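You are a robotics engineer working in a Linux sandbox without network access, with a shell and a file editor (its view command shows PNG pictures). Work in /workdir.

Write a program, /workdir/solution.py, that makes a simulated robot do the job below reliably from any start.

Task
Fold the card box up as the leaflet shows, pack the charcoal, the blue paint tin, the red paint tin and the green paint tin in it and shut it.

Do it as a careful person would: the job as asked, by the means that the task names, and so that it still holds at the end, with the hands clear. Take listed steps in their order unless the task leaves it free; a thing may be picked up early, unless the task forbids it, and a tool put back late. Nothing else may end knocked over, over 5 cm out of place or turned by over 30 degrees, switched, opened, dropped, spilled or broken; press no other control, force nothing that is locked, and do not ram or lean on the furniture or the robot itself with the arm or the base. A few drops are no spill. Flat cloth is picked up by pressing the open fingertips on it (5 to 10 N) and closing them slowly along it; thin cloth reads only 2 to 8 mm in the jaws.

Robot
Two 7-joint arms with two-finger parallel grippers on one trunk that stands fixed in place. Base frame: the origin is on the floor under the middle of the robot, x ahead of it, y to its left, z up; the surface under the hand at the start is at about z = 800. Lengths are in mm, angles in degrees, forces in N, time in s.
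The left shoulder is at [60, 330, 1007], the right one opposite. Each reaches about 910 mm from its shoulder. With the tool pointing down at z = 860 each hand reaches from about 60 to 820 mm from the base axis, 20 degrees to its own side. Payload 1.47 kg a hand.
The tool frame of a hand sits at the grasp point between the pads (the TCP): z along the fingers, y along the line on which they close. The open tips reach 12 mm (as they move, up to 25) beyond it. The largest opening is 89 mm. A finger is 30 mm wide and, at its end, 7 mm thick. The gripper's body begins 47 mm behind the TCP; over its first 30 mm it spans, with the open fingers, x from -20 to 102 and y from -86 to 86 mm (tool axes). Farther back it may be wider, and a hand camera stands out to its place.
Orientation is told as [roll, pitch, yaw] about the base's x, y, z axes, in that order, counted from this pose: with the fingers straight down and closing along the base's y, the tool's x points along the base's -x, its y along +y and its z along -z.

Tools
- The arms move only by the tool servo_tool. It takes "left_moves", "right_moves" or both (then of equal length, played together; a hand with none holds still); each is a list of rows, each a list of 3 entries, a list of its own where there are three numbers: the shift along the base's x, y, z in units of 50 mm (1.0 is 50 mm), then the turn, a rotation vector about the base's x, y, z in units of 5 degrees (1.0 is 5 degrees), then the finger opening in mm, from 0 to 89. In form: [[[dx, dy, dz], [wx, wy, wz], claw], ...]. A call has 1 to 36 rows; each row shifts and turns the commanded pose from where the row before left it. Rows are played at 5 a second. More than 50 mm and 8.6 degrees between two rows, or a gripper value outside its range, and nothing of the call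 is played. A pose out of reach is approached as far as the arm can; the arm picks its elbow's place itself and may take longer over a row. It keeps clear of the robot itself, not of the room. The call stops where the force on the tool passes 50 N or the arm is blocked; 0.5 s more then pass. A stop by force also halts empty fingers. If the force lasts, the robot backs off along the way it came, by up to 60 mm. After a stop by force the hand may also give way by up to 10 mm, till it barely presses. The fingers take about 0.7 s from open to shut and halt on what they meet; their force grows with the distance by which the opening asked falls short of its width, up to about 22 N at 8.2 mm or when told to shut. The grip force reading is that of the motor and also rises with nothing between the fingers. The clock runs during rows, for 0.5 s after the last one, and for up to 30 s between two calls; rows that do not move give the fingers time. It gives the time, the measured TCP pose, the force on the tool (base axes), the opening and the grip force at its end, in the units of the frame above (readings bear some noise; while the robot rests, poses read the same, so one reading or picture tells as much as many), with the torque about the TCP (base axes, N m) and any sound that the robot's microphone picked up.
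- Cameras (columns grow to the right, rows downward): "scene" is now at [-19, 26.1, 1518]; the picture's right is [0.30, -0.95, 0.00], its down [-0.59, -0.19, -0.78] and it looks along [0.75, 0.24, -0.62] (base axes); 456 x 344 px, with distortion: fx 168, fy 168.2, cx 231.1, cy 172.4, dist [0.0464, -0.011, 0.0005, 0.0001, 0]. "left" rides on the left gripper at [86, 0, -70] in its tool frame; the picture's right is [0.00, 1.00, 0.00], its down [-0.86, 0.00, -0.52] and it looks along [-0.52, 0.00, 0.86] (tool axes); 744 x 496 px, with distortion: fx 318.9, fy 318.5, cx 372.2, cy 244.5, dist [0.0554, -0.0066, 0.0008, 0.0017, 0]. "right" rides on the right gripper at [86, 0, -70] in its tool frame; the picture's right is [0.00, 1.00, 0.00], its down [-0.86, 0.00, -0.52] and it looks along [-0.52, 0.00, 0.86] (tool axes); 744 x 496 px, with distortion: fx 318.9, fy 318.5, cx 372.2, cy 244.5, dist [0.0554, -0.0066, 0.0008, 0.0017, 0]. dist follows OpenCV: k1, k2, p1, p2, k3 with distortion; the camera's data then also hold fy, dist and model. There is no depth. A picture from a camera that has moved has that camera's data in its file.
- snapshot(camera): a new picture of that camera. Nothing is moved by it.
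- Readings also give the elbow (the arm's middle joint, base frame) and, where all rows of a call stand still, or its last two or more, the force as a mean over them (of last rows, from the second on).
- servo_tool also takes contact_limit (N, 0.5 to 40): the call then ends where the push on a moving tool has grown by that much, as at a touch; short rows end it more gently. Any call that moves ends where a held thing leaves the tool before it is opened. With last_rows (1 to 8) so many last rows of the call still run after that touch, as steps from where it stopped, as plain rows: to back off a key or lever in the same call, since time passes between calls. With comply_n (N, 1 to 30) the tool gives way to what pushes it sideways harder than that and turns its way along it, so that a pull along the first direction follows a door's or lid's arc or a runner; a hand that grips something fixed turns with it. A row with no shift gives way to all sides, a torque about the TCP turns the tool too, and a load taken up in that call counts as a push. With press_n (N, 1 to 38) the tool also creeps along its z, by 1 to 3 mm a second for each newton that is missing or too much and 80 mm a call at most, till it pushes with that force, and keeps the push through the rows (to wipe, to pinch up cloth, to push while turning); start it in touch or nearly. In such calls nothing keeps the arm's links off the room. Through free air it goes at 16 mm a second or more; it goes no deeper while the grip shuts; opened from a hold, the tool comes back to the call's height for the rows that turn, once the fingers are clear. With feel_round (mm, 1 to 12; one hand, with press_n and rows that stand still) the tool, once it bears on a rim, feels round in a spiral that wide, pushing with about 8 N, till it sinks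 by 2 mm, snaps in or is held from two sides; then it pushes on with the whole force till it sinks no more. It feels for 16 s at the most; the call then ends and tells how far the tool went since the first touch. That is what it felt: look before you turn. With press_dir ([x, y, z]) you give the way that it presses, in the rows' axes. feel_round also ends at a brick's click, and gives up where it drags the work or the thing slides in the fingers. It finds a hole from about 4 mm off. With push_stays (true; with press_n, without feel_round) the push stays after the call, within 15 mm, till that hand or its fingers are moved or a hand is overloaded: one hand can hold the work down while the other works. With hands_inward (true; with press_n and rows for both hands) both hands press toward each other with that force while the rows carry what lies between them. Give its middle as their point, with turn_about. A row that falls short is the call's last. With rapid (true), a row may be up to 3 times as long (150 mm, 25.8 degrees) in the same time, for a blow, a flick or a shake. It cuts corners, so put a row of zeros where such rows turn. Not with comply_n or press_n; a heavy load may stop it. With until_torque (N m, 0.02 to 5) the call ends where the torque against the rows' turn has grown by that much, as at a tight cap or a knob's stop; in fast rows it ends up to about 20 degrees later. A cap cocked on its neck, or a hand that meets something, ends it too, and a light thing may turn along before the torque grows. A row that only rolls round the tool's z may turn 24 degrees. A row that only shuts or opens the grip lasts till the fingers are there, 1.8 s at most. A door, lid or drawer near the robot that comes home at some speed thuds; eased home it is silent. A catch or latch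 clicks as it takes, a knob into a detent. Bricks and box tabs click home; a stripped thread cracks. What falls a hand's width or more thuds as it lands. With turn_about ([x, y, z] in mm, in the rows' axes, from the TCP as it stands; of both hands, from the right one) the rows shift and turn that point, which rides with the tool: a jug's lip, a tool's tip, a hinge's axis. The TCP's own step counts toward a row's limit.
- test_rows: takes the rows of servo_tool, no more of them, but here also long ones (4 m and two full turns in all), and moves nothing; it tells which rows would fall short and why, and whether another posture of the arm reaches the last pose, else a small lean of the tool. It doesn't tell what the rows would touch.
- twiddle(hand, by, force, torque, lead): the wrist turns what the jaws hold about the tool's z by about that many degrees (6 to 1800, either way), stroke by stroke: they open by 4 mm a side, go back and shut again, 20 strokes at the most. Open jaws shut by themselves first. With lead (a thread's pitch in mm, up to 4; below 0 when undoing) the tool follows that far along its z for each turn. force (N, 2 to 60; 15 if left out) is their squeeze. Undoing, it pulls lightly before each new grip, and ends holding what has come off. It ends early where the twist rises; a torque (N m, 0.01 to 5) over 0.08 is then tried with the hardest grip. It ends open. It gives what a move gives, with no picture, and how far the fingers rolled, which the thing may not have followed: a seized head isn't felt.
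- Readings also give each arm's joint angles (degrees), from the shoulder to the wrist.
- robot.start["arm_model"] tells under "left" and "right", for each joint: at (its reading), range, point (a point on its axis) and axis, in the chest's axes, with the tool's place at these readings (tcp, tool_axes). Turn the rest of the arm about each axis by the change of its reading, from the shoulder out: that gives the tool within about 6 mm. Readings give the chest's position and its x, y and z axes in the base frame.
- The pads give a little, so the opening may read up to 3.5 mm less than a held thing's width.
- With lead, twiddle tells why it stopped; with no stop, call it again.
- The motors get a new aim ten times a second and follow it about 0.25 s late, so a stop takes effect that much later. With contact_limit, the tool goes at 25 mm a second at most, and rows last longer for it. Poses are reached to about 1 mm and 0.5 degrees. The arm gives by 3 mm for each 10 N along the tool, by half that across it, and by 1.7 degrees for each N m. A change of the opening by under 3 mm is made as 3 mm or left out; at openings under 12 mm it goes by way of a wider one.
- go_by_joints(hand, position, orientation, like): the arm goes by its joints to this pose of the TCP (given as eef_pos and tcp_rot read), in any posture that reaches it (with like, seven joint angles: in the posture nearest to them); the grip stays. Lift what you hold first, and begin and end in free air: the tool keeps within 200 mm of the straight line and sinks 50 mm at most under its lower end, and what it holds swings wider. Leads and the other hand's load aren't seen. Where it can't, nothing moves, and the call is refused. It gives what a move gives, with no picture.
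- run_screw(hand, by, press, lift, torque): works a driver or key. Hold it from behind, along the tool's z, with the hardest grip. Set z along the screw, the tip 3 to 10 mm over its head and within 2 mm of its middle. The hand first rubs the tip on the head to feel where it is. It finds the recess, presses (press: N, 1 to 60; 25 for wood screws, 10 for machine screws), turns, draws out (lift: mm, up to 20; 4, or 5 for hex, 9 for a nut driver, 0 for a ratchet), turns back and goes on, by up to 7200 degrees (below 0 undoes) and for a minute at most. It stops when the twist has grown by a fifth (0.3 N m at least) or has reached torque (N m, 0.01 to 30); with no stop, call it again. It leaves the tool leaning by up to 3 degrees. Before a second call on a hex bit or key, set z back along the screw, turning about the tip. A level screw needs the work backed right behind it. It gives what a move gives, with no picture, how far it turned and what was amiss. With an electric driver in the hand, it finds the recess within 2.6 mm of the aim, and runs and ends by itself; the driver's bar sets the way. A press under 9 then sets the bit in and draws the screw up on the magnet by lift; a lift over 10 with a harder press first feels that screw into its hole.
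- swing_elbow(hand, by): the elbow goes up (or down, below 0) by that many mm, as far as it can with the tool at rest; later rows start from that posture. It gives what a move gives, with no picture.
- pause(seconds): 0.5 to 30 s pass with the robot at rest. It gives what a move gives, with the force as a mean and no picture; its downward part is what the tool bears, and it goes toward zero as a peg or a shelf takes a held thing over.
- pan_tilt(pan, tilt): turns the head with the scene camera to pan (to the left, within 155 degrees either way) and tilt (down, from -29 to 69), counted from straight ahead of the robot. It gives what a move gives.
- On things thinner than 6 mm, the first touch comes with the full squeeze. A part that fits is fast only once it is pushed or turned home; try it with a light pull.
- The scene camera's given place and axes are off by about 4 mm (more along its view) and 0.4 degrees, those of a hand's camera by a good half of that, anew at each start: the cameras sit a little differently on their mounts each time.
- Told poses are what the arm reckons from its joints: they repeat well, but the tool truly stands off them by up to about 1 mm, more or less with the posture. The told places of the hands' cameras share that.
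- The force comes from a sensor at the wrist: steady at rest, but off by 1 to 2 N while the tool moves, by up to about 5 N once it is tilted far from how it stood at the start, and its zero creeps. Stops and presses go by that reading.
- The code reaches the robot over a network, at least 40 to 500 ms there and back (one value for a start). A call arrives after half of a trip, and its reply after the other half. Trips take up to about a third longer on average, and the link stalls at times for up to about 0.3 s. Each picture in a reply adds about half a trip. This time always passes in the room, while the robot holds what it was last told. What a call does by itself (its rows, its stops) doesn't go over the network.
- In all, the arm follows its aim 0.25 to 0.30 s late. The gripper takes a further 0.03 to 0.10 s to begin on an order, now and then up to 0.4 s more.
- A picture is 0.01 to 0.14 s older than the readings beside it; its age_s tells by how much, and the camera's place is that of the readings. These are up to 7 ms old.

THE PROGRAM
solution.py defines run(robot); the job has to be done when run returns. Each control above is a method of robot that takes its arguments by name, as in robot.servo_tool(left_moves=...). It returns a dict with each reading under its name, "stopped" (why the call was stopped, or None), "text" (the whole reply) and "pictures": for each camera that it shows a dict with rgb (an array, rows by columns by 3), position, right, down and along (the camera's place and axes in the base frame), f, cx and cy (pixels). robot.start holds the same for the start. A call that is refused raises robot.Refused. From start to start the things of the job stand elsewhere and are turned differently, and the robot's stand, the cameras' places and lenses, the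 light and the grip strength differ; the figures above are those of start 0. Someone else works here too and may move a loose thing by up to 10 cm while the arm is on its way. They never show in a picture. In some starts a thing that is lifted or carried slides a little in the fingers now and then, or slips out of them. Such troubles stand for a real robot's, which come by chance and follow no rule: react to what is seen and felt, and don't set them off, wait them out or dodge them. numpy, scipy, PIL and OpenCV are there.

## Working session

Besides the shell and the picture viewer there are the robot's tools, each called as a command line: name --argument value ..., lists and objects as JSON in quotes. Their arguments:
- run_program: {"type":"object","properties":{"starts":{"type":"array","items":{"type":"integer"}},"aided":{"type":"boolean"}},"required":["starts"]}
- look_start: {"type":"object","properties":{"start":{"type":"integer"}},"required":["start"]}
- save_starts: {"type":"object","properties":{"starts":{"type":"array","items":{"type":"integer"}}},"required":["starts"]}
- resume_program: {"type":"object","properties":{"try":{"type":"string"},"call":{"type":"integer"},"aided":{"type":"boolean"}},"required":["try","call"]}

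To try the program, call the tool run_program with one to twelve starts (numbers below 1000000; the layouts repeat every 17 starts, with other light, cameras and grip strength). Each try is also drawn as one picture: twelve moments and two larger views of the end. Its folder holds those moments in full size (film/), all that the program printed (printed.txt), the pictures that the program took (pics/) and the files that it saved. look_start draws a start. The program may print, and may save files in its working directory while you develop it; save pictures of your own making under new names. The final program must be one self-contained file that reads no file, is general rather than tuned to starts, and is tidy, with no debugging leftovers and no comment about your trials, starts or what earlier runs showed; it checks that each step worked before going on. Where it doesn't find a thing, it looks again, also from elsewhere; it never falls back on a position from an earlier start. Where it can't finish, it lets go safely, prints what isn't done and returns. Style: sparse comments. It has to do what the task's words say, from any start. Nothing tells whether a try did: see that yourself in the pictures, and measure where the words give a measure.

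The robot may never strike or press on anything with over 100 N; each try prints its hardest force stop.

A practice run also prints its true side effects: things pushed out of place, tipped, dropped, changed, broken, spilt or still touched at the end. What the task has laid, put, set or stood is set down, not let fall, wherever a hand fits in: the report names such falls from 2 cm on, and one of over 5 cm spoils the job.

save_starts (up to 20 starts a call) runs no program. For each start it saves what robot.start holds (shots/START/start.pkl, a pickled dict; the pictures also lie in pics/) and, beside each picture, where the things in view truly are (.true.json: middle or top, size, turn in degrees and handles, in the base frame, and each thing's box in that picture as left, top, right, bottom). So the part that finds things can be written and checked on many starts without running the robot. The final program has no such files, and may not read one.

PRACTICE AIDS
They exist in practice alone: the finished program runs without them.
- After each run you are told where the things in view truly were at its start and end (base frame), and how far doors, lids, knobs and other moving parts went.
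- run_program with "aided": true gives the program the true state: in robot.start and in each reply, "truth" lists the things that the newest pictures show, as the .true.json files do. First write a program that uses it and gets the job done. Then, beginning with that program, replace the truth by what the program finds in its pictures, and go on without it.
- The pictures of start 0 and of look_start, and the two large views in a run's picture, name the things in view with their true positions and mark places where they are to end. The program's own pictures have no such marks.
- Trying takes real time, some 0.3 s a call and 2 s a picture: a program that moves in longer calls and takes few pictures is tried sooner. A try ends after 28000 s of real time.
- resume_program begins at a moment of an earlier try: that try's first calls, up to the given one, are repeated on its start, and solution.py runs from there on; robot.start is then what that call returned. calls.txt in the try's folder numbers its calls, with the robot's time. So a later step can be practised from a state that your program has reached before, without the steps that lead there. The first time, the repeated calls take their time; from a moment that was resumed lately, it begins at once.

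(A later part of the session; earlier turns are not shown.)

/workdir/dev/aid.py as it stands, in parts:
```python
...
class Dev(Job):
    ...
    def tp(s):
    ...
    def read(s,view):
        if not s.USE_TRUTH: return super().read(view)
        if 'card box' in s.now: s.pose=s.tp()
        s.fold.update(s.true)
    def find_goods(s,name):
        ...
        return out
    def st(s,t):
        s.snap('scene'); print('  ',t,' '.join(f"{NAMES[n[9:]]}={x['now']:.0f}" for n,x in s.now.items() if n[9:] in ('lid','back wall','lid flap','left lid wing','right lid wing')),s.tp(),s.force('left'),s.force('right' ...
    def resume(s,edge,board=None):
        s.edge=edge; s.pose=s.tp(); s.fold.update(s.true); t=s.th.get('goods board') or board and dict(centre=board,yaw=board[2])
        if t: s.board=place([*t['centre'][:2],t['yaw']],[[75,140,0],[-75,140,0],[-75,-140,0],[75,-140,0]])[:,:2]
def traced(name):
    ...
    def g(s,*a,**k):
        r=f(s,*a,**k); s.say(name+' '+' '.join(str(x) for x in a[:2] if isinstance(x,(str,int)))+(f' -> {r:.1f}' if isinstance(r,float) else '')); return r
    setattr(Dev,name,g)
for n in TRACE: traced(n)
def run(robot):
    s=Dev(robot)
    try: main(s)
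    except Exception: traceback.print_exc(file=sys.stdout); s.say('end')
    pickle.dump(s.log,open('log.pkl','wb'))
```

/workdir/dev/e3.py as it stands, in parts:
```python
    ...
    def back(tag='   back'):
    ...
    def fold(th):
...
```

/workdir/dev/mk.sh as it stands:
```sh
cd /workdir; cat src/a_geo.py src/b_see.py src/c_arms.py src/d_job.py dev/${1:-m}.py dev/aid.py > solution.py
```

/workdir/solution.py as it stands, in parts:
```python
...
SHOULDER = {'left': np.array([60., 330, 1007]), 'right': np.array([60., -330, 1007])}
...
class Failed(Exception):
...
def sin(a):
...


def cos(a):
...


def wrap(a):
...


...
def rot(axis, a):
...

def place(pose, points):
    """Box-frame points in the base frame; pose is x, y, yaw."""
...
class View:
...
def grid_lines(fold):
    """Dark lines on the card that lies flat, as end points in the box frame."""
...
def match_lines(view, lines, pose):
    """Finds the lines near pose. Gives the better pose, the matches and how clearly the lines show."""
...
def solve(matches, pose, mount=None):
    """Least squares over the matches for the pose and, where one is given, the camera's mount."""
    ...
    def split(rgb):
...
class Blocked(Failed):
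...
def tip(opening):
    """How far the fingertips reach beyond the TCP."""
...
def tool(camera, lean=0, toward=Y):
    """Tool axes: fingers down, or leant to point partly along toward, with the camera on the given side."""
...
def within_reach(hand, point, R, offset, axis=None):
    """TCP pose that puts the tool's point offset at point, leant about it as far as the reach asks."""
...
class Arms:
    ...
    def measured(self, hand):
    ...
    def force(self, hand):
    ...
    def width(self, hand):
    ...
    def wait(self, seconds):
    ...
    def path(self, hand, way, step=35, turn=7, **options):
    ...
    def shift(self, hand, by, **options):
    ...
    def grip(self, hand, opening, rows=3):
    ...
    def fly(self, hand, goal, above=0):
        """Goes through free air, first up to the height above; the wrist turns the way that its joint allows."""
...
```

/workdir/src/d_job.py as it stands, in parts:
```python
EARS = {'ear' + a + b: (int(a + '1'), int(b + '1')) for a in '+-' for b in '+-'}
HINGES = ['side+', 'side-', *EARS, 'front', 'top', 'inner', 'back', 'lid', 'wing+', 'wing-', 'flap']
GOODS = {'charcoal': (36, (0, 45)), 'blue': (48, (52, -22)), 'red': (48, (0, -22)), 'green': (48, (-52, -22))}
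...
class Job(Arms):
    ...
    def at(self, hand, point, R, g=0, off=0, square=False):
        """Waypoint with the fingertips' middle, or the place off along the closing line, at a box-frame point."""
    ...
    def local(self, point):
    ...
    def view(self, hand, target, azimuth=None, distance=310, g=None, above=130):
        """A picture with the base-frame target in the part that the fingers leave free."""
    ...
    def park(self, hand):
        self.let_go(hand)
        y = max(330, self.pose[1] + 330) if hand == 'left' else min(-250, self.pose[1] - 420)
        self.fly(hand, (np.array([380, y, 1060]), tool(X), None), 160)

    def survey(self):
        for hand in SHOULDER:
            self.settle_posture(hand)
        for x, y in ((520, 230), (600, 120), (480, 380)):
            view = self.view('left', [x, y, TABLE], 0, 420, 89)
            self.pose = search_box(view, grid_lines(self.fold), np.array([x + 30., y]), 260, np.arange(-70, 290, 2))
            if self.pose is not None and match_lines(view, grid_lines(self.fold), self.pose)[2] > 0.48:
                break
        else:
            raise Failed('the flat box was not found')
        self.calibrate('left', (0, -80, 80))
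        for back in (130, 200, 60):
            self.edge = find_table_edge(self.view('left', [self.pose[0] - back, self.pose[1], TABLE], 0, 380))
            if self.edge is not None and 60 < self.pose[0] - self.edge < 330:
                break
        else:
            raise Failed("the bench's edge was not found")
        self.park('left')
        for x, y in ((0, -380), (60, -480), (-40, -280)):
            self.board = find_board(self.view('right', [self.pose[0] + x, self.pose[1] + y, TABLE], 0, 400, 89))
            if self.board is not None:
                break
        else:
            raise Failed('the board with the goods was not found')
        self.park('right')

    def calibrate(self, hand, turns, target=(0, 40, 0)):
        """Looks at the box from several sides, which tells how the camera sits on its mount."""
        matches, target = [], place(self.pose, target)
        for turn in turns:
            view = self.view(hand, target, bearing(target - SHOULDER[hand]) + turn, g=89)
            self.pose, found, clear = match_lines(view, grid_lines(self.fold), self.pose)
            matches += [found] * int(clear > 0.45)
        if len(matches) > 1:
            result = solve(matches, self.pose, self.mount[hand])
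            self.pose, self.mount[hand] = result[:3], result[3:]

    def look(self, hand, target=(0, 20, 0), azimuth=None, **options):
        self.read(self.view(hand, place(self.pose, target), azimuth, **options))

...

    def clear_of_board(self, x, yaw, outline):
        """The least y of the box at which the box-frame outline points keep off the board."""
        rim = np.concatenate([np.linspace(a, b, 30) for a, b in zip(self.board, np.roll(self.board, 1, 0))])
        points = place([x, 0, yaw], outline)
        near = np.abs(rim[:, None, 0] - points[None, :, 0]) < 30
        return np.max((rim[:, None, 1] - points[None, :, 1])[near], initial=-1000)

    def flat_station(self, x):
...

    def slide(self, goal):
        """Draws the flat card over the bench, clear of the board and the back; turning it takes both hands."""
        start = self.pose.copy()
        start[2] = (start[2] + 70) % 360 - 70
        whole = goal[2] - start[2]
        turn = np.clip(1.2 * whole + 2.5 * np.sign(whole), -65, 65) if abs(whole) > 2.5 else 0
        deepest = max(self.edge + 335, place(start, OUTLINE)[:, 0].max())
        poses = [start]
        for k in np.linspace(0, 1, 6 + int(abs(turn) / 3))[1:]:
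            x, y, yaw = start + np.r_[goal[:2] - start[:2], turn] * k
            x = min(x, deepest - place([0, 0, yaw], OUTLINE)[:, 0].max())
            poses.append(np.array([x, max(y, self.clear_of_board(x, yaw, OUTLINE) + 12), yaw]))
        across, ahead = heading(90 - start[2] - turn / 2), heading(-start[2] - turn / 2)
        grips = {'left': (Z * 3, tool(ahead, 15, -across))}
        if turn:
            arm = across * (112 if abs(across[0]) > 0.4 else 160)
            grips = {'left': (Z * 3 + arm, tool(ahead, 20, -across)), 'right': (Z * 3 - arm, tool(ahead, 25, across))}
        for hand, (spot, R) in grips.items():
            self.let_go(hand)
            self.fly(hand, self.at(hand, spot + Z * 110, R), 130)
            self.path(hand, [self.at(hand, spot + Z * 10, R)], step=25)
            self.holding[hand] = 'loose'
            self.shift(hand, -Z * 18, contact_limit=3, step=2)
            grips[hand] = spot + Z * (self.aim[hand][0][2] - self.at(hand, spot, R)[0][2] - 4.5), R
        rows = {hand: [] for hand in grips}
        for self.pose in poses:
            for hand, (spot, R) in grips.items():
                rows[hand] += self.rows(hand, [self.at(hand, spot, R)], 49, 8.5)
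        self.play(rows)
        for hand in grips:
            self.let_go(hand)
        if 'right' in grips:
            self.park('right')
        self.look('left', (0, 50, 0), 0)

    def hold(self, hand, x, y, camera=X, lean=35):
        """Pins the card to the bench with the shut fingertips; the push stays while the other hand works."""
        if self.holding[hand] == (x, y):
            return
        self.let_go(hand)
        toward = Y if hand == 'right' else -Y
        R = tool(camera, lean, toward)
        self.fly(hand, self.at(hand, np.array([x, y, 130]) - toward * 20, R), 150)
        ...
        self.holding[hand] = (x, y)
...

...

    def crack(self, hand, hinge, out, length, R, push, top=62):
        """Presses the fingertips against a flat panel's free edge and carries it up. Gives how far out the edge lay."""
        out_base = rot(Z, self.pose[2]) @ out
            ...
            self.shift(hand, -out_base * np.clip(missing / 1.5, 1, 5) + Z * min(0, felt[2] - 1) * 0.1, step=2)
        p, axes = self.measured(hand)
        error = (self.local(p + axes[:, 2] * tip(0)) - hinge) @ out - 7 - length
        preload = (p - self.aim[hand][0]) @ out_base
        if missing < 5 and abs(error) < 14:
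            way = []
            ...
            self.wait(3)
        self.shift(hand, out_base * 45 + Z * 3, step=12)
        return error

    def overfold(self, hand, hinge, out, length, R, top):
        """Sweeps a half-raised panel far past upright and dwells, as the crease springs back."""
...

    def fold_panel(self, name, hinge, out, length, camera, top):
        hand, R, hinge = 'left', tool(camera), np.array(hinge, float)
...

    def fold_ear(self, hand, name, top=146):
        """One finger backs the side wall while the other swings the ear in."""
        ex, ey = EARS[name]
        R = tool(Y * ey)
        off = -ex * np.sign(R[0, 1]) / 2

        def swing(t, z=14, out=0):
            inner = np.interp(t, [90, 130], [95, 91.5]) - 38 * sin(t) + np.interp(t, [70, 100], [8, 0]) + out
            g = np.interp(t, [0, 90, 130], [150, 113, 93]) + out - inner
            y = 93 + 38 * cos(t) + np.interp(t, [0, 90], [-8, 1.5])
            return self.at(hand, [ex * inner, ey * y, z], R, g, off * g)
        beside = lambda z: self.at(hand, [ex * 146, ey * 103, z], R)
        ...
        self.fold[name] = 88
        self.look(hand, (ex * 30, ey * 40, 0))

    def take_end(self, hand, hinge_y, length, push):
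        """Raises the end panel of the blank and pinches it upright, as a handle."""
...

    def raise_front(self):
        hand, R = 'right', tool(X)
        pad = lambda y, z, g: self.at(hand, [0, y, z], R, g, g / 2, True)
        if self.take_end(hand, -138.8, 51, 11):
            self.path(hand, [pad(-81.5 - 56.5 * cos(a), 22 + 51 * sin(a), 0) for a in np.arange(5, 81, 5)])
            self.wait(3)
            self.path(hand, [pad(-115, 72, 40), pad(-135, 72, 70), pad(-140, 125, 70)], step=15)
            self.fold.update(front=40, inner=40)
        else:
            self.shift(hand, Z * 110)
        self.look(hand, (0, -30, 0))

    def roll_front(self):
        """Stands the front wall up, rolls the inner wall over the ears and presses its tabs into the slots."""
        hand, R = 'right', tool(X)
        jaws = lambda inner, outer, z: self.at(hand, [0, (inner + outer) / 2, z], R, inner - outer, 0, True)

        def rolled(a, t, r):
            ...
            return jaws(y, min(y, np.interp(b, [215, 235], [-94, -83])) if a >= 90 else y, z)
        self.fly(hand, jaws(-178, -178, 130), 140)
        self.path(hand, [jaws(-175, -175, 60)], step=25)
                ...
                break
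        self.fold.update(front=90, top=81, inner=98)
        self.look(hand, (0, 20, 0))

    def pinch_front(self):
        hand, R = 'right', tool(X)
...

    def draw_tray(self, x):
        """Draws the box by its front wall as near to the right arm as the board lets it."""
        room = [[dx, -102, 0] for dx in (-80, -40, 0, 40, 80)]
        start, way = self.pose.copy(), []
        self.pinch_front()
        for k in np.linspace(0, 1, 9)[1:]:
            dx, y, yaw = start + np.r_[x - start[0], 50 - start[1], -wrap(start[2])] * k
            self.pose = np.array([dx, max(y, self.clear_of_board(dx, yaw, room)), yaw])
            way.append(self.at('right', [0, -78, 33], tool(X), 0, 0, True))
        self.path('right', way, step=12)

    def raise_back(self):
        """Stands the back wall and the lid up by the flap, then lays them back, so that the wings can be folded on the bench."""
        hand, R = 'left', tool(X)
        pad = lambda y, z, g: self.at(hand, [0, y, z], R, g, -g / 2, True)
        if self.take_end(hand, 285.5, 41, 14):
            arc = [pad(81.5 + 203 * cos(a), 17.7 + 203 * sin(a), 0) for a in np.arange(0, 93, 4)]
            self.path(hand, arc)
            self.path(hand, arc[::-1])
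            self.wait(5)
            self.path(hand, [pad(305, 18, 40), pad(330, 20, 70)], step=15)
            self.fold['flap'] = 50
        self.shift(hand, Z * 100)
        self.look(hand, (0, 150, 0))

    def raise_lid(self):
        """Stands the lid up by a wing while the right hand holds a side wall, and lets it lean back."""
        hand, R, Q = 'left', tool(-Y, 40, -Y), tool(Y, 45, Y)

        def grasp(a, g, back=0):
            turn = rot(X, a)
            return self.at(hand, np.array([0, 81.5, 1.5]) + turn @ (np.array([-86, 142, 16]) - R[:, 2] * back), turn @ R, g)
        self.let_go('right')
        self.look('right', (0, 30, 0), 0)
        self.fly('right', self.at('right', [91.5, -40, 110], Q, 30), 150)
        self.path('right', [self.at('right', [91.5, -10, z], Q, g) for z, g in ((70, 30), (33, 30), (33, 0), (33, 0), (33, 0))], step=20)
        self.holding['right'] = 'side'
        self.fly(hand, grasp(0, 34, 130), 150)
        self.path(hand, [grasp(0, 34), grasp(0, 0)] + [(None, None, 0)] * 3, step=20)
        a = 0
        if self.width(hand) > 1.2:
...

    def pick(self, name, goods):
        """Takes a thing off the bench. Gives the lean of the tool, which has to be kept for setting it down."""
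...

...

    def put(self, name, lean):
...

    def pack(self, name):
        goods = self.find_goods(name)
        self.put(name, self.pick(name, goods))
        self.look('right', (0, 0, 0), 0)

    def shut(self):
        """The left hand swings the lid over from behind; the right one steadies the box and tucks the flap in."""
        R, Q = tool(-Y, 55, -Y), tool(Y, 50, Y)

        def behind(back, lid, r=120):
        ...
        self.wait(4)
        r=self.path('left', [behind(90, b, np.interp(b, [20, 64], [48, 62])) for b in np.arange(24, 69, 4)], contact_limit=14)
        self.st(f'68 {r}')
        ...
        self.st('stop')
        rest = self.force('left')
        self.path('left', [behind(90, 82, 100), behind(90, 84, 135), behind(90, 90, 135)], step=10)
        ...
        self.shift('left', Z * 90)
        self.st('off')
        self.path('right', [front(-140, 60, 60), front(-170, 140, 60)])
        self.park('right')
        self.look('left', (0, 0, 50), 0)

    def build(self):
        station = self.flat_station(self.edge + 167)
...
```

View /workdir/dev/s.png

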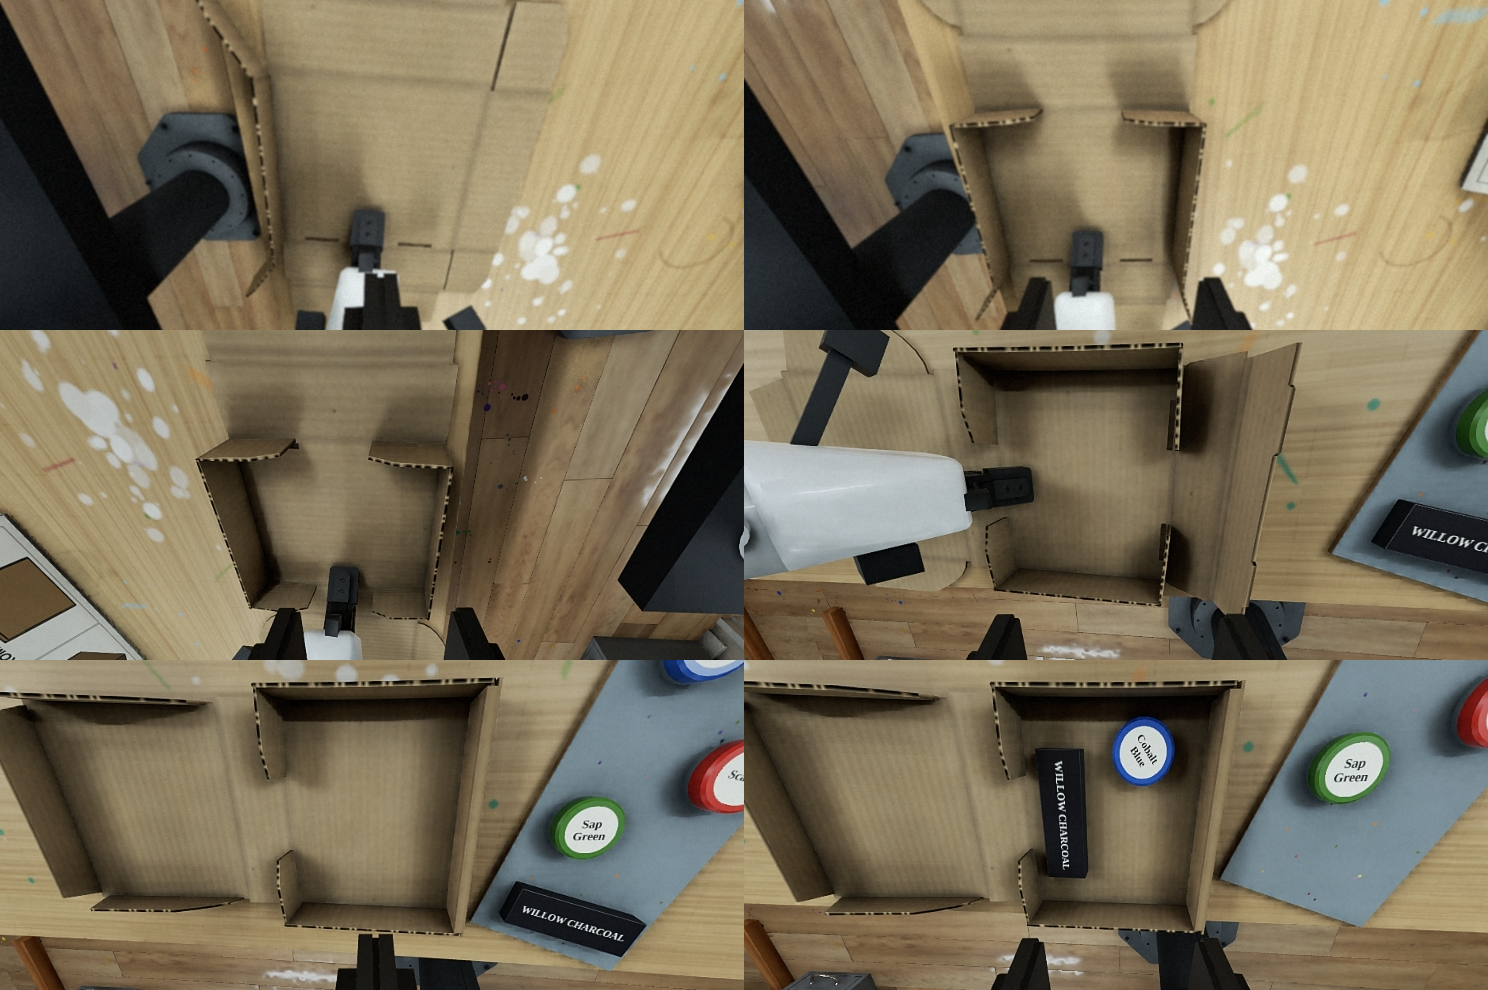

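```bash
cd /workdir && cp -r src dev/src_057 && python3 - <<'E'
p='src/d_job.py'; s=open(p).read()
def cut(a,b): return s[s.index(a):s.index(b)] if b else s[s.index(a):]
head=cut("EARS = {","    def survey(self)")
survey=cut("    def survey(self)","    def look(self")
clear=cut("    def clear_of_board","    def slide(")
slide=cut("    def slide(","    def hold(")
crack=cut("    def crack(","    def fold_panel(")
ear=cut("    def fold_ear(","    def take_end(")
take=cut("    def take_end(","    def raise_front(")
roll=cut("    def roll_front(","    def pinch_front(")
slide=slide.replace("        for hand, (spot, R) in grips.items():\n            self.let_go(hand)\n","        self.park('right')\n        for hand, (spot, R) in grips.items():\n            self.let_go(hand)\n")
slide=slide.replace("""        if 'right' in grips:
            self.park('right')
        self.look('left', (0, 50, 0), 0)
""","""        self.park('right')
        self.look('left', 50)

    def bring(self, x):
        station = self.flat_station(x)
        for _ in range(8):
            if np.all(np.abs([*(self.pose - station)[:2], wrap(self.pose[2])]) < [10, 18, 5]):
                return
            self.slide(station)
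        raise Failed('the card could not be drawn into place')
""")
slide=slide.replace("np.r_[goal[:2] - start[:2], turn] * k","np.r_[goal[:2] - start[:2], turn] * k")
head=head.replace("""        self.fly(hand, (np.array([380, y, 1060]), tool(X), None), 160)
""","""        if np.linalg.norm(self.aim[hand][0] - [380, y, 1060]) > 60:
            self.fly(hand, (np.array([380, y, 1060]), tool(X), None), 180)
""")
look='''    def look(self, hand, y=20):
        self.read(self.view(hand, place(self.pose, [0, y, 0]), 0))

    def read(self, view):
        pose, found, clear = match_lines(view, grid_lines(self.fold), self.pose)
        self.pose = solve([found], pose)

'''
hold='''    def hold(self, hand, x, y, look, camera=X, lean=35):
        """Pins the card to the bench with the shut fingertips; the push stays while the other hand looks and works."""
        other, toward = ('left', Y) if hand == 'right' else ('right', -Y)
        R = tool(camera, lean, toward)
        for _ in range(3):
            if self.holding[hand] != (x, y):
                self.park(other)
                self.let_go(hand)
                self.fly(hand, self.at(hand, np.array([x, y, 130]) - toward * 20, R), 150)
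                self.path(hand, [self.at(hand, [x, y, 40], R), self.at(hand, [x, y, 9], R)], step=25)
                self.holding[hand] = (x, y)
                self.path(hand, [(None, None, None)] * 8, press_n=32, press_dir=[0, 0, -1], push_stays=True, comply_n=2)
                self.look(other, look)
            if np.linalg.norm(self.fingertips(hand)[:2] - [x, y]) < 20 and self.force(hand)[2] > 18:
                return
            self.holding[hand] = 'loose'
        raise Blocked('the card could not be held down')

    def fingertips(self, hand):
        p, R = self.measured(hand)
        return self.local(p + R[:, 2] * tip(np.clip(self.width(hand), 0, 89)))

    def let_go(self, hand):
        spot, self.holding[hand] = self.holding[hand], None
        if spot:
            if self.width(hand) > 2:
                self.grip(hand, min(89, self.width(hand) + 16), 2)
            p, R = self.measured(hand)
            p, Q = within_reach(hand, p + R[:, 2] * 20 + Z * 130, R, Z * 20)
            self.path(hand, [(self.aim[hand][0] + Z * 45, None, None), (p, Q, None)], step=25)
            self.aim[hand] = self.measured(hand)

'''
crack=crack.replace("""        p, axes = self.measured(hand)
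        error = (self.local(p + axes[:, 2] * tip(0)) - hinge) @ out - 7 - length
        preload = (p - self.aim[hand][0]) @ out_base
""","""        error = (self.fingertips(hand) - hinge) @ out - 7 - length
        preload = (self.measured(hand)[0] - self.aim[hand][0]) @ out_base
""").replace("""        self.shift(hand, out_base * 45 + Z * 3, step=12)
        return error
""","""        else:
            error = 0
        self.shift(hand, out_base * 45 + Z * 3, step=12)
        return error
""")
panel='''    def fold_panel(self, name, hinge, out, length, top):
        hand, R, hinge = 'left', tool(Y if out[0] else X), np.array(hinge, float)
        if self.fold[name] < 40:
            hinge += out * np.clip(self.crack(hand, hinge - Y * 29 * abs(out[0]), out, length, R, 14), -4, 4)
        self.overfold(hand, hinge, out, length, R, top)
        self.fold[name] = 0.65 * (top - 12)
        self.look(hand, max(20, hinge[1] - 30))

    def fold_side(self, name):
        e = int(name[-1] + '1')
        self.bring(self.edge + 167 if e < 0 else self.work_x)
        self.hold('right', 0, -40, 20)
        self.fold_panel(name, (e * 91.5, 15, 0), X * e, 51, 162)
        return self.fold[name] > 68

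'''
ear=ear.replace("def fold_ear(self, hand, name, top=146):","def fold_ear(self, name, top=146):").replace("""        ex, ey = EARS[name]
""","""        ex, ey = EARS[name]
        hand = 'right' if name == 'ear--' else 'left'
        if hand == 'right':
            self.hold('left', 0, 55, -30)
        elif ey < 0:
            self.hold('right', -50, -112, 20, Y)
        else:
            self.hold('right', 0, -40, 20)
""").replace("""        self.look(hand, (ex * 30, ey * 40, 0))
""","""        self.look(hand, 20 if hand == 'left' else -30)
        return self.fold[name] > 76
""")
front='''    def raise_front(self):
        hand, R = 'right', tool(X)
        pad = lambda y, z, g: self.at(hand, [0, y, z], R, g, g / 2, True)
        self.hold('left', 0, 55, -30)
        raised = self.take_end(hand, -138.8, 51, 11)
        if raised:
            self.path(hand, [pad(-81.5 - 56.5 * cos(a), 22 + 51 * sin(a), 0) for a in np.arange(5, 81, 5)])
            self.wait(3)
            raised = self.width(hand) > 1.2
            self.path(hand, [pad(-115, 72, 40), pad(-135, 72, 70), pad(-140, 125, 70)], step=15)
            self.fold.update(front=40, inner=20)
        else:
            self.shift(hand, Z * 110)
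        self.look(hand, -30)
        return raised

'''
roll=roll.replace("        self.fly(hand, jaws(-178, -178, 130), 140)","        self.hold('left', 0, 55, -30)\n        self.fly(hand, jaws(-178, -178, 130), 140)")
roll=roll.replace("""        self.fold.update(front=90, top=81, inner=98)
        self.look(hand, (0, 20, 0))
""","""        latched = self.sounds.count('click') >= 2
        if latched:
            self.fold.update({'front': 90, 'top': 81, 'inner': 98, 'side+': 90, 'side-': 90, 'ear+-': 90, 'ear--': 90})
        self.look(hand, -30)
        return latched
""")
rest='''    def draw_tray(self, x):
        """Draws the box by its front wall as near to the right arm as the board lets it."""
        hand, room = 'right', [[dx, -102, 0] for dx in (-80, -40, 0, 40, 80)]
        pinch = lambda z, g: self.at(hand, [0, -78, z], tool(X), g, 0, True)
        self.park('left')
        self.let_go(hand)
        self.look(hand)
        self.fly(hand, pinch(110, 34), 130)
        self.path(hand, [pinch(33, 34)], step=25)
        self.holding[hand] = 'wall'
        self.path(hand, [pinch(33, 0)] * 4)
        if 6 < self.width(hand) < 14:
            start, way = self.pose.copy(), []
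            for k in np.linspace(0, 1, 9)[1:]:
                dx, y, yaw = start + np.r_[x - start[0], 50 - start[1], -wrap(start[2])] * k
                self.pose = np.array([dx, max(y, self.clear_of_board(dx, yaw, room)), yaw])
                way.append(pinch(33, 0))
            self.path(hand, way, step=12)
        self.let_go(hand)
        self.look(hand)
        return abs(self.pose[0] - x) < 10 and abs(wrap(self.pose[2])) < 4

    def raise_back(self):
        """Stands the back wall and the lid up by the flap, then lays them back, so that the wings can be folded on the bench."""
        hand, R = 'left', tool(X)
        pad = lambda y, z, g: self.at(hand, [0, y, z], R, g, -g / 2, True)
        self.hold('right', 0, 45, 170)
        raised = self.take_end(hand, 285.5, 41, 14)
        if raised:
            arc = [pad(81.5 + 203 * cos(a), 17.7 + 203 * sin(a), 0) for a in np.arange(0, 93, 4)]
            self.path(hand, arc)
            raised = self.width(hand) > 1.2
            self.path(hand, arc[::-1] if raised else [pad(305, 240, 0)])
            self.wait(5)
            self.path(hand, [pad(305, 18, 40), pad(330, 20, 70)] if raised else [pad(330, 240, 70)], step=15)
            self.fold.update(flap=50, back=3)
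        self.shift(hand, Z * 100)
        self.look(hand, 170)
        return raised

    def fold_wing(self, name):
        e = int(name[-1] + '1')
        self.hold('right', 0, 168, 200, X, 40)
        self.fold_panel(name, (e * 87, 232, 0), X * e, 41, 151)
        return self.fold[name] > 78

    def fold_flap(self):
        """The flap is left short of upright: its spring against the front wall is what keeps the lid shut."""
        self.hold('right', 0, 168, 200, X, 40)
        self.fold_panel('flap', (0, 285.5, 0), Y, 41, 123)
        return self.fold['flap'] > 60

    def raise_lid(self):
        """Stands the lid up by a wing while the right hand holds a side wall, and lets it lean back."""
        hand, R, Q = 'left', tool(-Y, 40, -Y), tool(Y, 45, Y)

        def grasp(a, g, back=0):
            turn = rot(X, a)
            return self.at(hand, np.array([0, 81.5, 1.5]) + turn @ (np.array([-86.5, 142, 16]) - R[:, 2] * back), turn @ R, g)
        self.fly('right', self.at('right', [91.5, -40, 110], Q, 30), 150)
        self.path('right', [self.at('right', [91.5, -10, z], Q, g) for z, g in ((70, 30), (33, 30), (33, 0), (33, 0), (33, 0))], step=20)
        self.holding['right'] = 'wall'
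        self.fly(hand, grasp(0, 34, 130), 150)
        self.path(hand, [grasp(0, 34), grasp(0, 0)] + [(None, None, 0)] * 3, step=20)
        raised, a = self.width(hand) > 1.2, 0
        if raised:
            self.path(hand, [grasp(a, 0) for a in np.arange(4, 89, 4)])
            self.wait(7)
            raised, a = self.width(hand) > 1.2, 40
            self.path(hand, [grasp(a, 0) for a in np.arange(82, 39, -6)])
            self.fold['back'] = 38
        self.path(hand, [grasp(a, 34)] * 2 + [grasp(a, 34, 110)], step=15)
        self.park(hand)
        self.let_go('right')
        self.look('right')
        return raised

'''
pick=cut("    def pick(","    def pack(")
pack='''    def pack(self, name):
        goods = self.find_goods(name)
        self.put(name, self.pick(name, goods))
        self.look('right')
        return self.packed(name)

'''
shut=cut("    def shut(","    def build(")
a=shut.index("        r=self.path('left'"); b=shut.index("        rest = self.force('left')")
shut=shut[:a]+'''        if self.path('left', [behind(90, b, np.interp(b, [20, 64], [48, 62])) for b in np.arange(24, 69, 4)], contact_limit=14):
            raise Blocked('a wing does not go in')
        self.path('right', [front(-125, 32, 60), front(-125, 76), front(-95, 76), front(-85, 70), front(-77.5, 68)], step=8)
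        self.path('left', [behind(90, b, 62) for b in range(70, 83, 2)])
        self.st('in')
        self.path('right', [front(-90, 68)], step=1.5)
        self.path('right', [front(-120, 75), front(-120, 32, 60), front(-92, 27, 60)], step=15)
        self.st('stop')
'''+shut[b:]
shut=shut.replace("        self.look('left', (0, 0, 50), 0)\n","        self.fold.update(back=88, lid=92, flap=87)\n        self.look('left', 0)\n        self.look('right', 0) if self.park('left') is None else 0\n        return self.fold['lid'] > 85\n").replace("        self.st('off')\n","")
build='''    def step(self, what, action, *arguments):
        for _ in range(3):
            try:
                if action(*arguments):
                    return
            except Blocked as trouble:
                print(f'{what}: {trouble}')
                self.back_off()
        raise Failed(what)

    def back_off(self):
        for hand in SHOULDER:
            self.aim[hand], self.holding[hand] = self.measured(hand), 'loose'
            self.let_go(hand)
        self.park('right')
        self.look('left')

    def build(self):
        self.work_x = np.clip(440, self.edge + 105, self.edge + 140)
        self.bring(self.edge + 167)
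        self.park('left')
        self.calibrate('right', (70, 0, -80), (0, -60, 0))
        self.park('right')
        for name in ('side-', 'side+'):
            self.step('fold up the sides', self.fold_side, name)
        for name in ('ear-+', 'ear++', 'ear+-', 'ear--'):
            self.step('fold in the ears', self.fold_ear, name)
        self.step('raise the front wall', self.raise_front)
        self.step('roll the inner wall into its slots', self.roll_front)
        self.step('draw the box nearer', self.draw_tray, self.edge + 155)
        self.step('raise the back wall', self.raise_back)
        for name in ('wing-', 'wing+'):
            self.step('fold the wings', self.fold_wing, name)
        self.step('fold the flap', self.fold_flap)
        self.step('draw the box nearer', self.draw_tray, np.clip(470, self.edge + 110, self.edge + 155))
        self.step('stand the lid up', self.raise_lid)
        for name in GOODS:
            self.step('pack', self.pack, name)
        self.step('shut the lid', self.shut)
        self.park('right')
'''
open('src/d_job.py','w').write(head+survey+look+clear+slide+hold)
open('src/e_fold.py','w').write(crack+panel+ear+take+front+roll+rest)
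open('src/f_pack.py','w').write(pick+pack+shut+build)
p='dev/aid.py'; s=open(p).read()
s=s.replace("    def st(s,t):","""    def packed(s,name):
        p=s.local(s.th[name if name=='charcoal' else name+' paint tin']['centre']); print('    packed',name,p); return np.linalg.norm(p[:2]-GOODS[name][1])<12 and p[2]<16
    def st(s,t):""").replace("s.edge=edge;","s.edge=edge; s.work_x=np.clip(440,edge+105,edge+140);")
s=s.replace("""f' -> {r:.1f}' if isinstance(r,float) else ''""","""f' -> {r:.1f}' if isinstance(r,float) else ' FALSE' if r is not None and not r else ''""")
s=s.replace("if 'card box' in s.now: s.pose=s.tp()","if 'card box' in s.now: s.pose=s.tp()\n        else: print('   (box not listed)')")
s=s.replace("""    pickle.dump""","""    sys.stdout.flush()
    pickle.dump""")
s=s.replace("def run(robot):\n","def run(robot):\n    out=sys.stdout; sys.stdout=open('trace.txt','w')\n").replace("    sys.stdout.flush()\n","    sys.stdout.close(); sys.stdout=out; print(*[l[:110] for l in open('trace.txt') if any(k in l for k in ('FALSE','STOPPED','Failed','Error','reach',' shut '))][-8:],sep='')\n")
open(p,'w').write(s)
E
echo 'cd /workdir; cat src/[a-f]_*.py dev/${1:-m}.py dev/aid.py > solution.py' > dev/mk.sh
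cat > dev/m.py <<'E'
TRACE='survey calibrate slide crack fold_side fold_ear raise_front roll_front draw_tray raise_back fold_wing fold_flap raise_lid pack shut'.split()
def main(s):
    s.survey(); s.build(); print(s.mount)
E
sh dev/mk.sh m; python3 -c "import ast;ast.parse(open('solution.py').read())"
```

```text
(no output)
```

run_program --starts '[3,6,8,10]' --aided true

```text
start 3: the program ran to its end; ended at 994 s after 442 calls; force stops 1, the hardest at 50 N; side effects: none; picture: runs/059_start3/film.png
truly, at the start (base frame, mm): card box middle [604.0, 293.0, 801.0], turned 170.0 degrees; charcoal middle [566.0, -135.0, 819.0], turned -86.0 degrees; card box inside top [604.0, 292.0, 803.0], turned 170.0 degrees; blue paint tin middle [766.0, -97.0, 819.0], turned -99.0 degrees; red paint tin middle [704.0, -168.0, 819.0], turned -84.0 degrees; green paint tin middle [642.0, -99.0, 819.0], turned -69.0 degrees; card box right lid wing middle [462.0, 103.0, 801.0], turned to 0.0 degrees (shut 90.0, open 0.0); card box right back ear middle [471.0, 209.0, 801.0], turned to 0.0 degrees (shut 90.0, open 0.0); card box lid flap middle [551.0, -9.0, 801.0], turned to 0.0 degrees (shut 90.0, open 0.0); card box right side middle [489.0, 314.0, 801.0], turned to -0.0 degrees (shut 90.0, open 0.0); card box lid middle [568.0, 87.0, 801.0], turned to 0.0 degrees (shut 90.0, open 0.0); card box back wall middle [586.0, 188.0, 801.0], turned to -0.0 degrees (shut 90.0, open 0.0); goods board middle [666.0, -134.0, 804.0], turned -89.0 degrees
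truly, at the end (base frame, mm): card box middle [581.0, 53.0, 801.0], turned 0.0 degrees; tube tray middle [560.0, -500.0, 815.0], turned 90.0 degrees; card box back wall middle [581.0, 135.0, 827.0], turned to 87.5 degrees (shut 90.0, open 0.0); paint tube middle [656.0, -543.0, 812.0], turned 84.0 degrees; card box left lid wing middle [493.0, 57.0, 833.0], turned to 88.0 degrees (shut 90.0, open 0.0); card box left side middle [489.0, 53.0, 827.0], turned to 90.0 degrees (shut 90.0, open 0.0); card box right back ear middle [644.0, 131.0, 827.0], turned to 89.5 degrees (shut 90.0, open 0.0); card box lid middle [581.0, 60.0, 853.0], turned to 92.5 degrees (shut 90.0, open 0.0); paint tube middle [704.0, -543.0, 812.0], turned 95.0 degrees; card box wall top middle [580.0, -26.0, 853.0], turned to 81.5 degrees (shut 90.0, open 0.0); goods board middle [666.0, -134.0, 804.0], turned -89.0 degrees
truly, parts that move: card box right lid wing turns from 90 (shut) to 0 (open) degrees: 0 at the start, 0 to 145.5 on the way, 88 at the end; card box right back ear turns from 90 (shut) to 0 (open) degrees: 0 at the start, -30.2 to 148.4 on the way, 89.5 at the end; card box lid flap turns from 90 (shut) to 0 (open) degrees: 0 at the start, -1.8 to 124 on the way, 87.2 at the end; card box right side turns from 90 (shut) to 0 (open) degrees: -0 at the start, -0 to 147.4 on the way, 90.2 at the end; card box lid turns from 90 (shut) to 0 (open) degrees: 0 at the start, -2.1 to 92.5 on the way, 92.5 at the end; card box back wall turns from 90 (shut) to 0 (open) degrees: -0 at the start, -0.3 to 90.5 on the way, 87.5 at the end; card box right front ear turns from 90 (shut) to 0 (open) degrees: -0 at the start, -30.3 to 148.9 on the way, 89.6 at the end; card box front wall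 turns from 90 (shut) to 0 (open) degrees: -0 at the start, -0.1 to 90.5 on the way, 89.5 at the end
   STOPPED: stopped in row 17 (right hand): the force on the tool passed its limit at 50 N (the readings are f   !! 310 left hand out of reach, approached as far as the arm can: row 4 (row 4: the arm is stretched; short 441  990s shut  [581.  53.   0.] err [0. 0. 0.] wing+=88 ear++=90 flap=87 lid=92 back=88

start 6: the program ran to its end; ended at 458 s after 197 calls; force stops 0; side effects: paint parcel is still touched; picture: runs/059_start6/film.png
truly, at the start (base frame, mm): card box middle [486.0, 112.0, 801.0], turned 13.0 degrees; charcoal middle [415.0, -265.0, 819.0], turned -107.0 degrees; card box inside top [485.0, 113.0, 803.0], turned 13.0 degrees; blue paint tin middle [615.0, -300.0, 819.0], turned -120.0 degrees; red paint tin middle [533.0, -345.0, 819.0], turned -105.0 degrees; green paint tin middle [499.0, -258.0, 819.0], turned -90.0 degrees; card box left front ear middle [396.0, -20.0, 801.0], turned to -0.0 degrees (shut 90.0, open 0.0); card box left side middle [371.0, 85.0, 801.0], turned to 0.0 degrees (shut 90.0, open 0.0); card box front wall middle [510.0, 7.0, 801.0], turned to -0.0 degrees (shut 90.0, open 0.0); card box wall top middle [516.0, -21.0, 801.0], turned to -0.0 degrees (shut 90.0, open 0.0); card box inner wall middle [523.0, -49.0, 801.0], turned to -0.0 degrees (shut 90.0, open 0.0); card box left back ear middle [347.0, 189.0, 801.0], turned to 0.0 degrees (shut 90.0, open 0.0); card box back wall middle [461.0, 216.0, 801.0], turned to -0.0 degrees (shut 90.0, open 0.0); card box right front ear middle [624.0, 34.0, 801.0], turned to -0.0 degrees (shut 90.0, open 0.0); card box right side middle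 [600.0, 138.0, 801.0], turned to 0.0 degrees (shut 90.0, open 0.0); card box left lid wing middle [333.0, 294.0, 801.0], turned to 0.0 degrees (shut 90.0, open 0.0)
truly, at the end (base frame, mm): card box middle [415.0, 163.0, 801.0], turned -3.0 degrees; charcoal middle [415.0, -265.0, 819.0], turned -107.0 degrees; card box inside top [416.0, 165.0, 803.0], turned -3.0 degrees; blue paint tin middle [615.0, -300.0, 819.0], turned -120.0 degrees; red paint tin middle [533.0, -345.0, 819.0], turned -105.0 degrees; green paint tin middle [499.0, -258.0, 819.0], turned -90.0 degrees; card box back wall middle [421.0, 270.0, 802.0], turned to 0.2 degrees (shut 90.0, open 0.0); card box left back ear middle [357.0, 246.0, 826.0], turned to 87.9 degrees (shut 90.0, open 0.0); card box right back ear middle [483.0, 239.0, 828.0], turned to 88.0 degrees (shut 90.0, open 0.0); card box left side middle [325.0, 168.0, 827.0], turned to 91.1 degrees (shut 90.0, open 0.0); card box right side middle [508.0, 158.0, 827.0], turned to 88.2 degrees (shut 90.0, open 0.0); card box lid middle [427.0, 372.0, 802.0], turned to -0.2 degrees (shut 90.0, open 0.0); card box left front ear middle [349.0, 87.0, 826.0], turned to 87.7 degrees (shut 90.0, open 0.0); card box right front ear middle [474.0, 80.0, 828.0], turned to 86.0 degrees (shut 90.0, open 0.0); card box front wall middle [410.0, 62.0, 818.0], turned to 40.6 degrees (shut 90.0, open 0.0); card box left lid wing middle [321.0, 381.0, 802.0], turned to 0.1 degrees (shut 90.0, open 0.0)
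truly, parts that move: card box left front ear turns from 90 (shut) to 0 (open) degrees: -0 at the start, -62.7 to 146.7 on the way, 87.7 at the end; card box left side turns from 90 (shut) to 0 (open) degrees: 0 at the start, 0 to 156 on the way, 91.1 at the end; card box front wall turns from 90 (shut) to 0 (open) degrees: -0 at the start, -0.1 to 90.6 on the way, 40.6 at the end; card box wall top turns from 90 (shut) to 0 (open) degrees: -0 at the start, -0.1 to 57.9 on the way, 26.3 at the end; card box inner wall turns from 90 (shut) to 0 (open) degrees: -0 at the start, -0 to 124.3 on the way, 69.2 at the end; card box left back ear turns from 90 (shut) to 0 (open) degrees: 0 at the start, -62.6 to 148.9 on the way, 87.9 at the end; card box back wall turns from 90 (shut) to 0 (open) degrees: -0 at the start, -0 to 1.6 on the way, 0.2 at the end; card box right front ear turns from 90 (shut) to 0 (open) degrees: -0 at the start, -35.1 to 145.9 on the way, 86 at the end
167  382s roll_front  FALSE [415. 162.  -3.] err [0. 0. 0.] side-=90 front=51 top=31 inner=71 side+=88
182  420s roll_front  FALSE [415. 163.  -3.] err [0. 0. 0.] side-=92 front=41
197  457s roll_front  FALSE [415. 163.  -3.] err [0. 0. 0.] top=26 inner=69
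    raise Failed(what)
<run_path>.Failed: roll the inner wall into its slots

start 8: the program ran to its end; ended at 560 s after 217 calls; force stops 0; side effects: paint parcel is still touched; picture: runs/059_start8/film.png
truly, at the start (base frame, mm): card box middle [563.0, 252.0, 801.0], turned 26.0 degrees; charcoal middle [708.0, -10.0, 819.0], turned 134.0 degrees; card box inside top [563.0, 253.0, 803.0], turned 26.0 degrees; blue paint tin middle [581.0, -168.0, 819.0], turned 121.0 degrees; red paint tin middle [581.0, -74.0, 819.0], turned 136.0 degrees; green paint tin middle [674.0, -86.0, 819.0], turned 151.0 degrees; goods board middle [633.0, -76.0, 804.0], turned 131.0 degrees; card box left side middle [458.0, 200.0, 801.0], turned to 0.0 degrees (shut 90.0, open 0.0); card box left front ear middle [506.0, 104.0, 801.0], turned to -0.0 degrees (shut 90.0, open 0.0); card box left back ear middle [411.0, 296.0, 801.0], turned to 0.0 degrees (shut 90.0, open 0.0); rinsing jar middle [720.0, -320.0, 850.0], turned 90.0 degrees; card box front wall middle [611.0, 156.0, 801.0], turned to -0.0 degrees (shut 90.0, open 0.0); tube tray middle [460.0, -500.0, 815.0], turned 90.0 degrees; card box wall top middle [624.0, 130.0, 801.0], turned to -0.0 degrees (shut 90.0, open 0.0); card box inner wall middle [636.0, 104.0, 801.0], turned to -0.0 degrees (shut 90.0, open 0.0); card box back wall middle [516.0, 348.0, 801.0], turned to -0.0 degrees (shut 90.0, open 0.0)
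truly, at the end (base frame, mm): card box middle [479.0, 203.0, 801.0], turned 2.0 degrees; charcoal middle [708.0, -10.0, 819.0], turned 134.0 degrees; card box inside top [479.0, 204.0, 803.0], turned 2.0 degrees; blue paint tin middle [581.0, -168.0, 819.0], turned 121.0 degrees; red paint tin middle [581.0, -74.0, 819.0], turned 136.0 degrees; green paint tin middle [674.0, -86.0, 819.0], turned 151.0 degrees; card box back wall middle [476.0, 310.0, 802.0], turned to 0.3 degrees (shut 90.0, open 0.0); card box right back ear middle [540.0, 285.0, 827.0], turned to 86.3 degrees (shut 90.0, open 0.0); card box left back ear middle [414.0, 280.0, 826.0], turned to 86.6 degrees (shut 90.0, open 0.0); card box right side middle [571.0, 206.0, 827.0], turned to 88.9 degrees (shut 90.0, open 0.0); card box left side middle [388.0, 200.0, 827.0], turned to 91.1 degrees (shut 90.0, open 0.0); card box lid middle [472.0, 412.0, 802.0], turned to -0.3 degrees (shut 90.0, open 0.0); card box right front ear middle [545.0, 125.0, 828.0], turned to 87.7 degrees (shut 90.0, open 0.0); card box left front ear middle [420.0, 121.0, 826.0], turned to 87.9 degrees (shut 90.0, open 0.0); card box front wall middle [483.0, 102.0, 818.0], turned to 40.6 degrees (shut 90.0, open 0.0); card box right lid wing middle [579.0, 419.0, 802.0], turned to 0.1 degrees (shut 90.0, open 0.0)
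truly, parts that move: card box left side turns from 90 (shut) to 0 (open) degrees: 0 at the start, 0 to 156.8 on the way, 91.1 at the end; card box left front ear turns from 90 (shut) to 0 (open) degrees: -0 at the start, -65.3 to 148.6 on the way, 87.9 at the end; card box left back ear turns from 90 (shut) to 0 (open) degrees: 0 at the start, -65.3 to 146.3 on the way, 86.6 at the end; card box front wall turns from 90 (shut) to 0 (open) degrees: -0 at the start, -0.1 to 90.6 on the way, 40.6 at the end; card box wall top turns from 90 (shut) to 0 (open) degrees: -0 at the start, -0 to 50.6 on the way, 28.1 at the end; card box inner wall turns from 90 (shut) to 0 (open) degrees: -0 at the start, -0 to 127.8 on the way, 104.2 at the end; card box back wall turns from 90 (shut) to 0 (open) degrees: -0 at the start, -0 to 1.4 on the way, 0.3 at the end; card box left lid wing turns from 90 (shut) to 0 (open) degrees: 0 at the start, 0 to 0.1 on the way, 0.1 at the end
187  475s roll_front  FALSE [477. 200.   1.] err [0. 0. 0.] front=51 top=27 inner=73 side+=89
202  517s roll_front  FALSE [478. 201.   1.] err [0. 0. 0.] side-=92 front=47
217  559s roll_front  FALSE [479. 203.   2.] err [0. 0. 0.] front=41 inner=104
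    raise Failed(what)
<run_path>.Failed: roll the inner wall into its slots

start 10: the program ran to its end; ended at 462 s after 205 calls; force stops 2, the hardest at 57 N; side effects: none; picture: runs/059_start10/film.png
truly, at the start (base frame, mm): card box middle [665.0, 99.0, 801.0], turned 27.0 degrees; charcoal middle [672.0, -372.0, 819.0], turned 2.0 degrees; card box inside top [664.0, 100.0, 803.0], turned 27.0 degrees; blue paint tin middle [642.0, -171.0, 819.0], turned -11.0 degrees; red paint tin middle [711.0, -235.0, 819.0], turned 4.0 degrees; green paint tin middle [639.0, -295.0, 819.0], turned 19.0 degrees; goods board middle [675.0, -272.0, 804.0], turned -1.0 degrees; card box left back ear middle [512.0, 140.0, 801.0], turned to 0.0 degrees (shut 90.0, open 0.0); card box left side middle [560.0, 45.0, 801.0], turned to 0.0 degrees (shut 90.0, open 0.0); card box left lid wing middle [473.0, 239.0, 801.0], turned to 0.0 degrees (shut 90.0, open 0.0); card box left front ear middle [610.0, -50.0, 801.0], turned to -0.0 degrees (shut 90.0, open 0.0); tube tray middle [560.0, -650.0, 815.0], turned 90.0 degrees
truly, at the end (base frame, mm): card box middle [585.0, 167.0, 802.0], turned -1.0 degrees; charcoal middle [672.0, -372.0, 819.0], turned 2.0 degrees; card box inside top [585.0, 169.0, 803.0], turned -1.0 degrees; blue paint tin middle [642.0, -171.0, 819.0], turned -11.0 degrees; red paint tin middle [711.0, -235.0, 819.0], turned 4.0 degrees; green paint tin middle [639.0, -295.0, 819.0], turned 19.0 degrees; card box inner wall middle [582.0, 62.0, 858.0], turned to 68.9 degrees (shut 90.0, open 0.0); card box left back ear middle [524.0, 247.0, 827.0], turned to 87.9 degrees (shut 90.0, open 0.0); card box right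 back ear middle [650.0, 246.0, 828.0], turned to 85.8 degrees (shut 90.0, open 0.0); card box left side middle [493.0, 169.0, 827.0], turned to 90.7 degrees (shut 90.0, open 0.0); card box right side middle [677.0, 165.0, 827.0], turned to 87.4 degrees (shut 90.0, open 0.0); card box left front ear middle [521.0, 89.0, 827.0], turned to 87.8 degrees (shut 90.0, open 0.0); card box right front ear middle [646.0, 85.0, 828.0], turned to 85.1 degrees (shut 90.0, open 0.0); card box wall top middle [582.0, 45.0, 838.0], turned to 27.3 degrees (shut 90.0, open 0.0); card box front wall middle [582.0, 66.0, 818.0], turned to 40.5 degrees (shut 90.0, open 0.0); card box back wall middle [587.0, 274.0, 802.0], turned to -0.0 degrees (shut 90.0, open 0.0)
truly, parts that move: card box left back ear turns from 90 (shut) to 0 (open) degrees: 0 at the start, -68 to 149.1 on the way, 87.9 at the end; card box left side turns from 90 (shut) to 0 (open) degrees: 0 at the start, 0 to 157.6 on the way, 90.7 at the end; card box left lid wing turns from 90 (shut) to 0 (open) degrees: 0 at the start, 0 to 0.1 on the way, 0 at the end; card box left front ear turns from 90 (shut) to 0 (open) degrees: -0 at the start, -68.1 to 149.4 on the way, 87.8 at the end; card box lid flap turns from 90 (shut) to 0 (open) degrees: 0 at the start, 0 to 0 on the way, 0 at the end; card box lid turns from 90 (shut) to 0 (open) degrees: -0 at the start, -0.1 to -0 on the way, 0 at the end; card box back wall turns from 90 (shut) to 0 (open) degrees: -0 at the start, -0 to 1.3 on the way, -0 at the end; card box right lid wing turns from 90 (shut) to 0 (open) degrees: 0 at the start, 0 to 0 on the way, 0 at the end
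178  407s roll_front  FALSE [580. 163.  -2.] err [0. 0. 0.] front=49 top=32 inner=69
   STOPPED: stopped in row 7 (right hand): the force on the tool passed its limit at 57 N (the readings are fr   STOPPED: stopped in row 7 (right hand): the force on the tool passed its limit at 54 N (the readings are fr    raise Failed(what)
<run_path>.Failed: roll the inner wall into its slots
```

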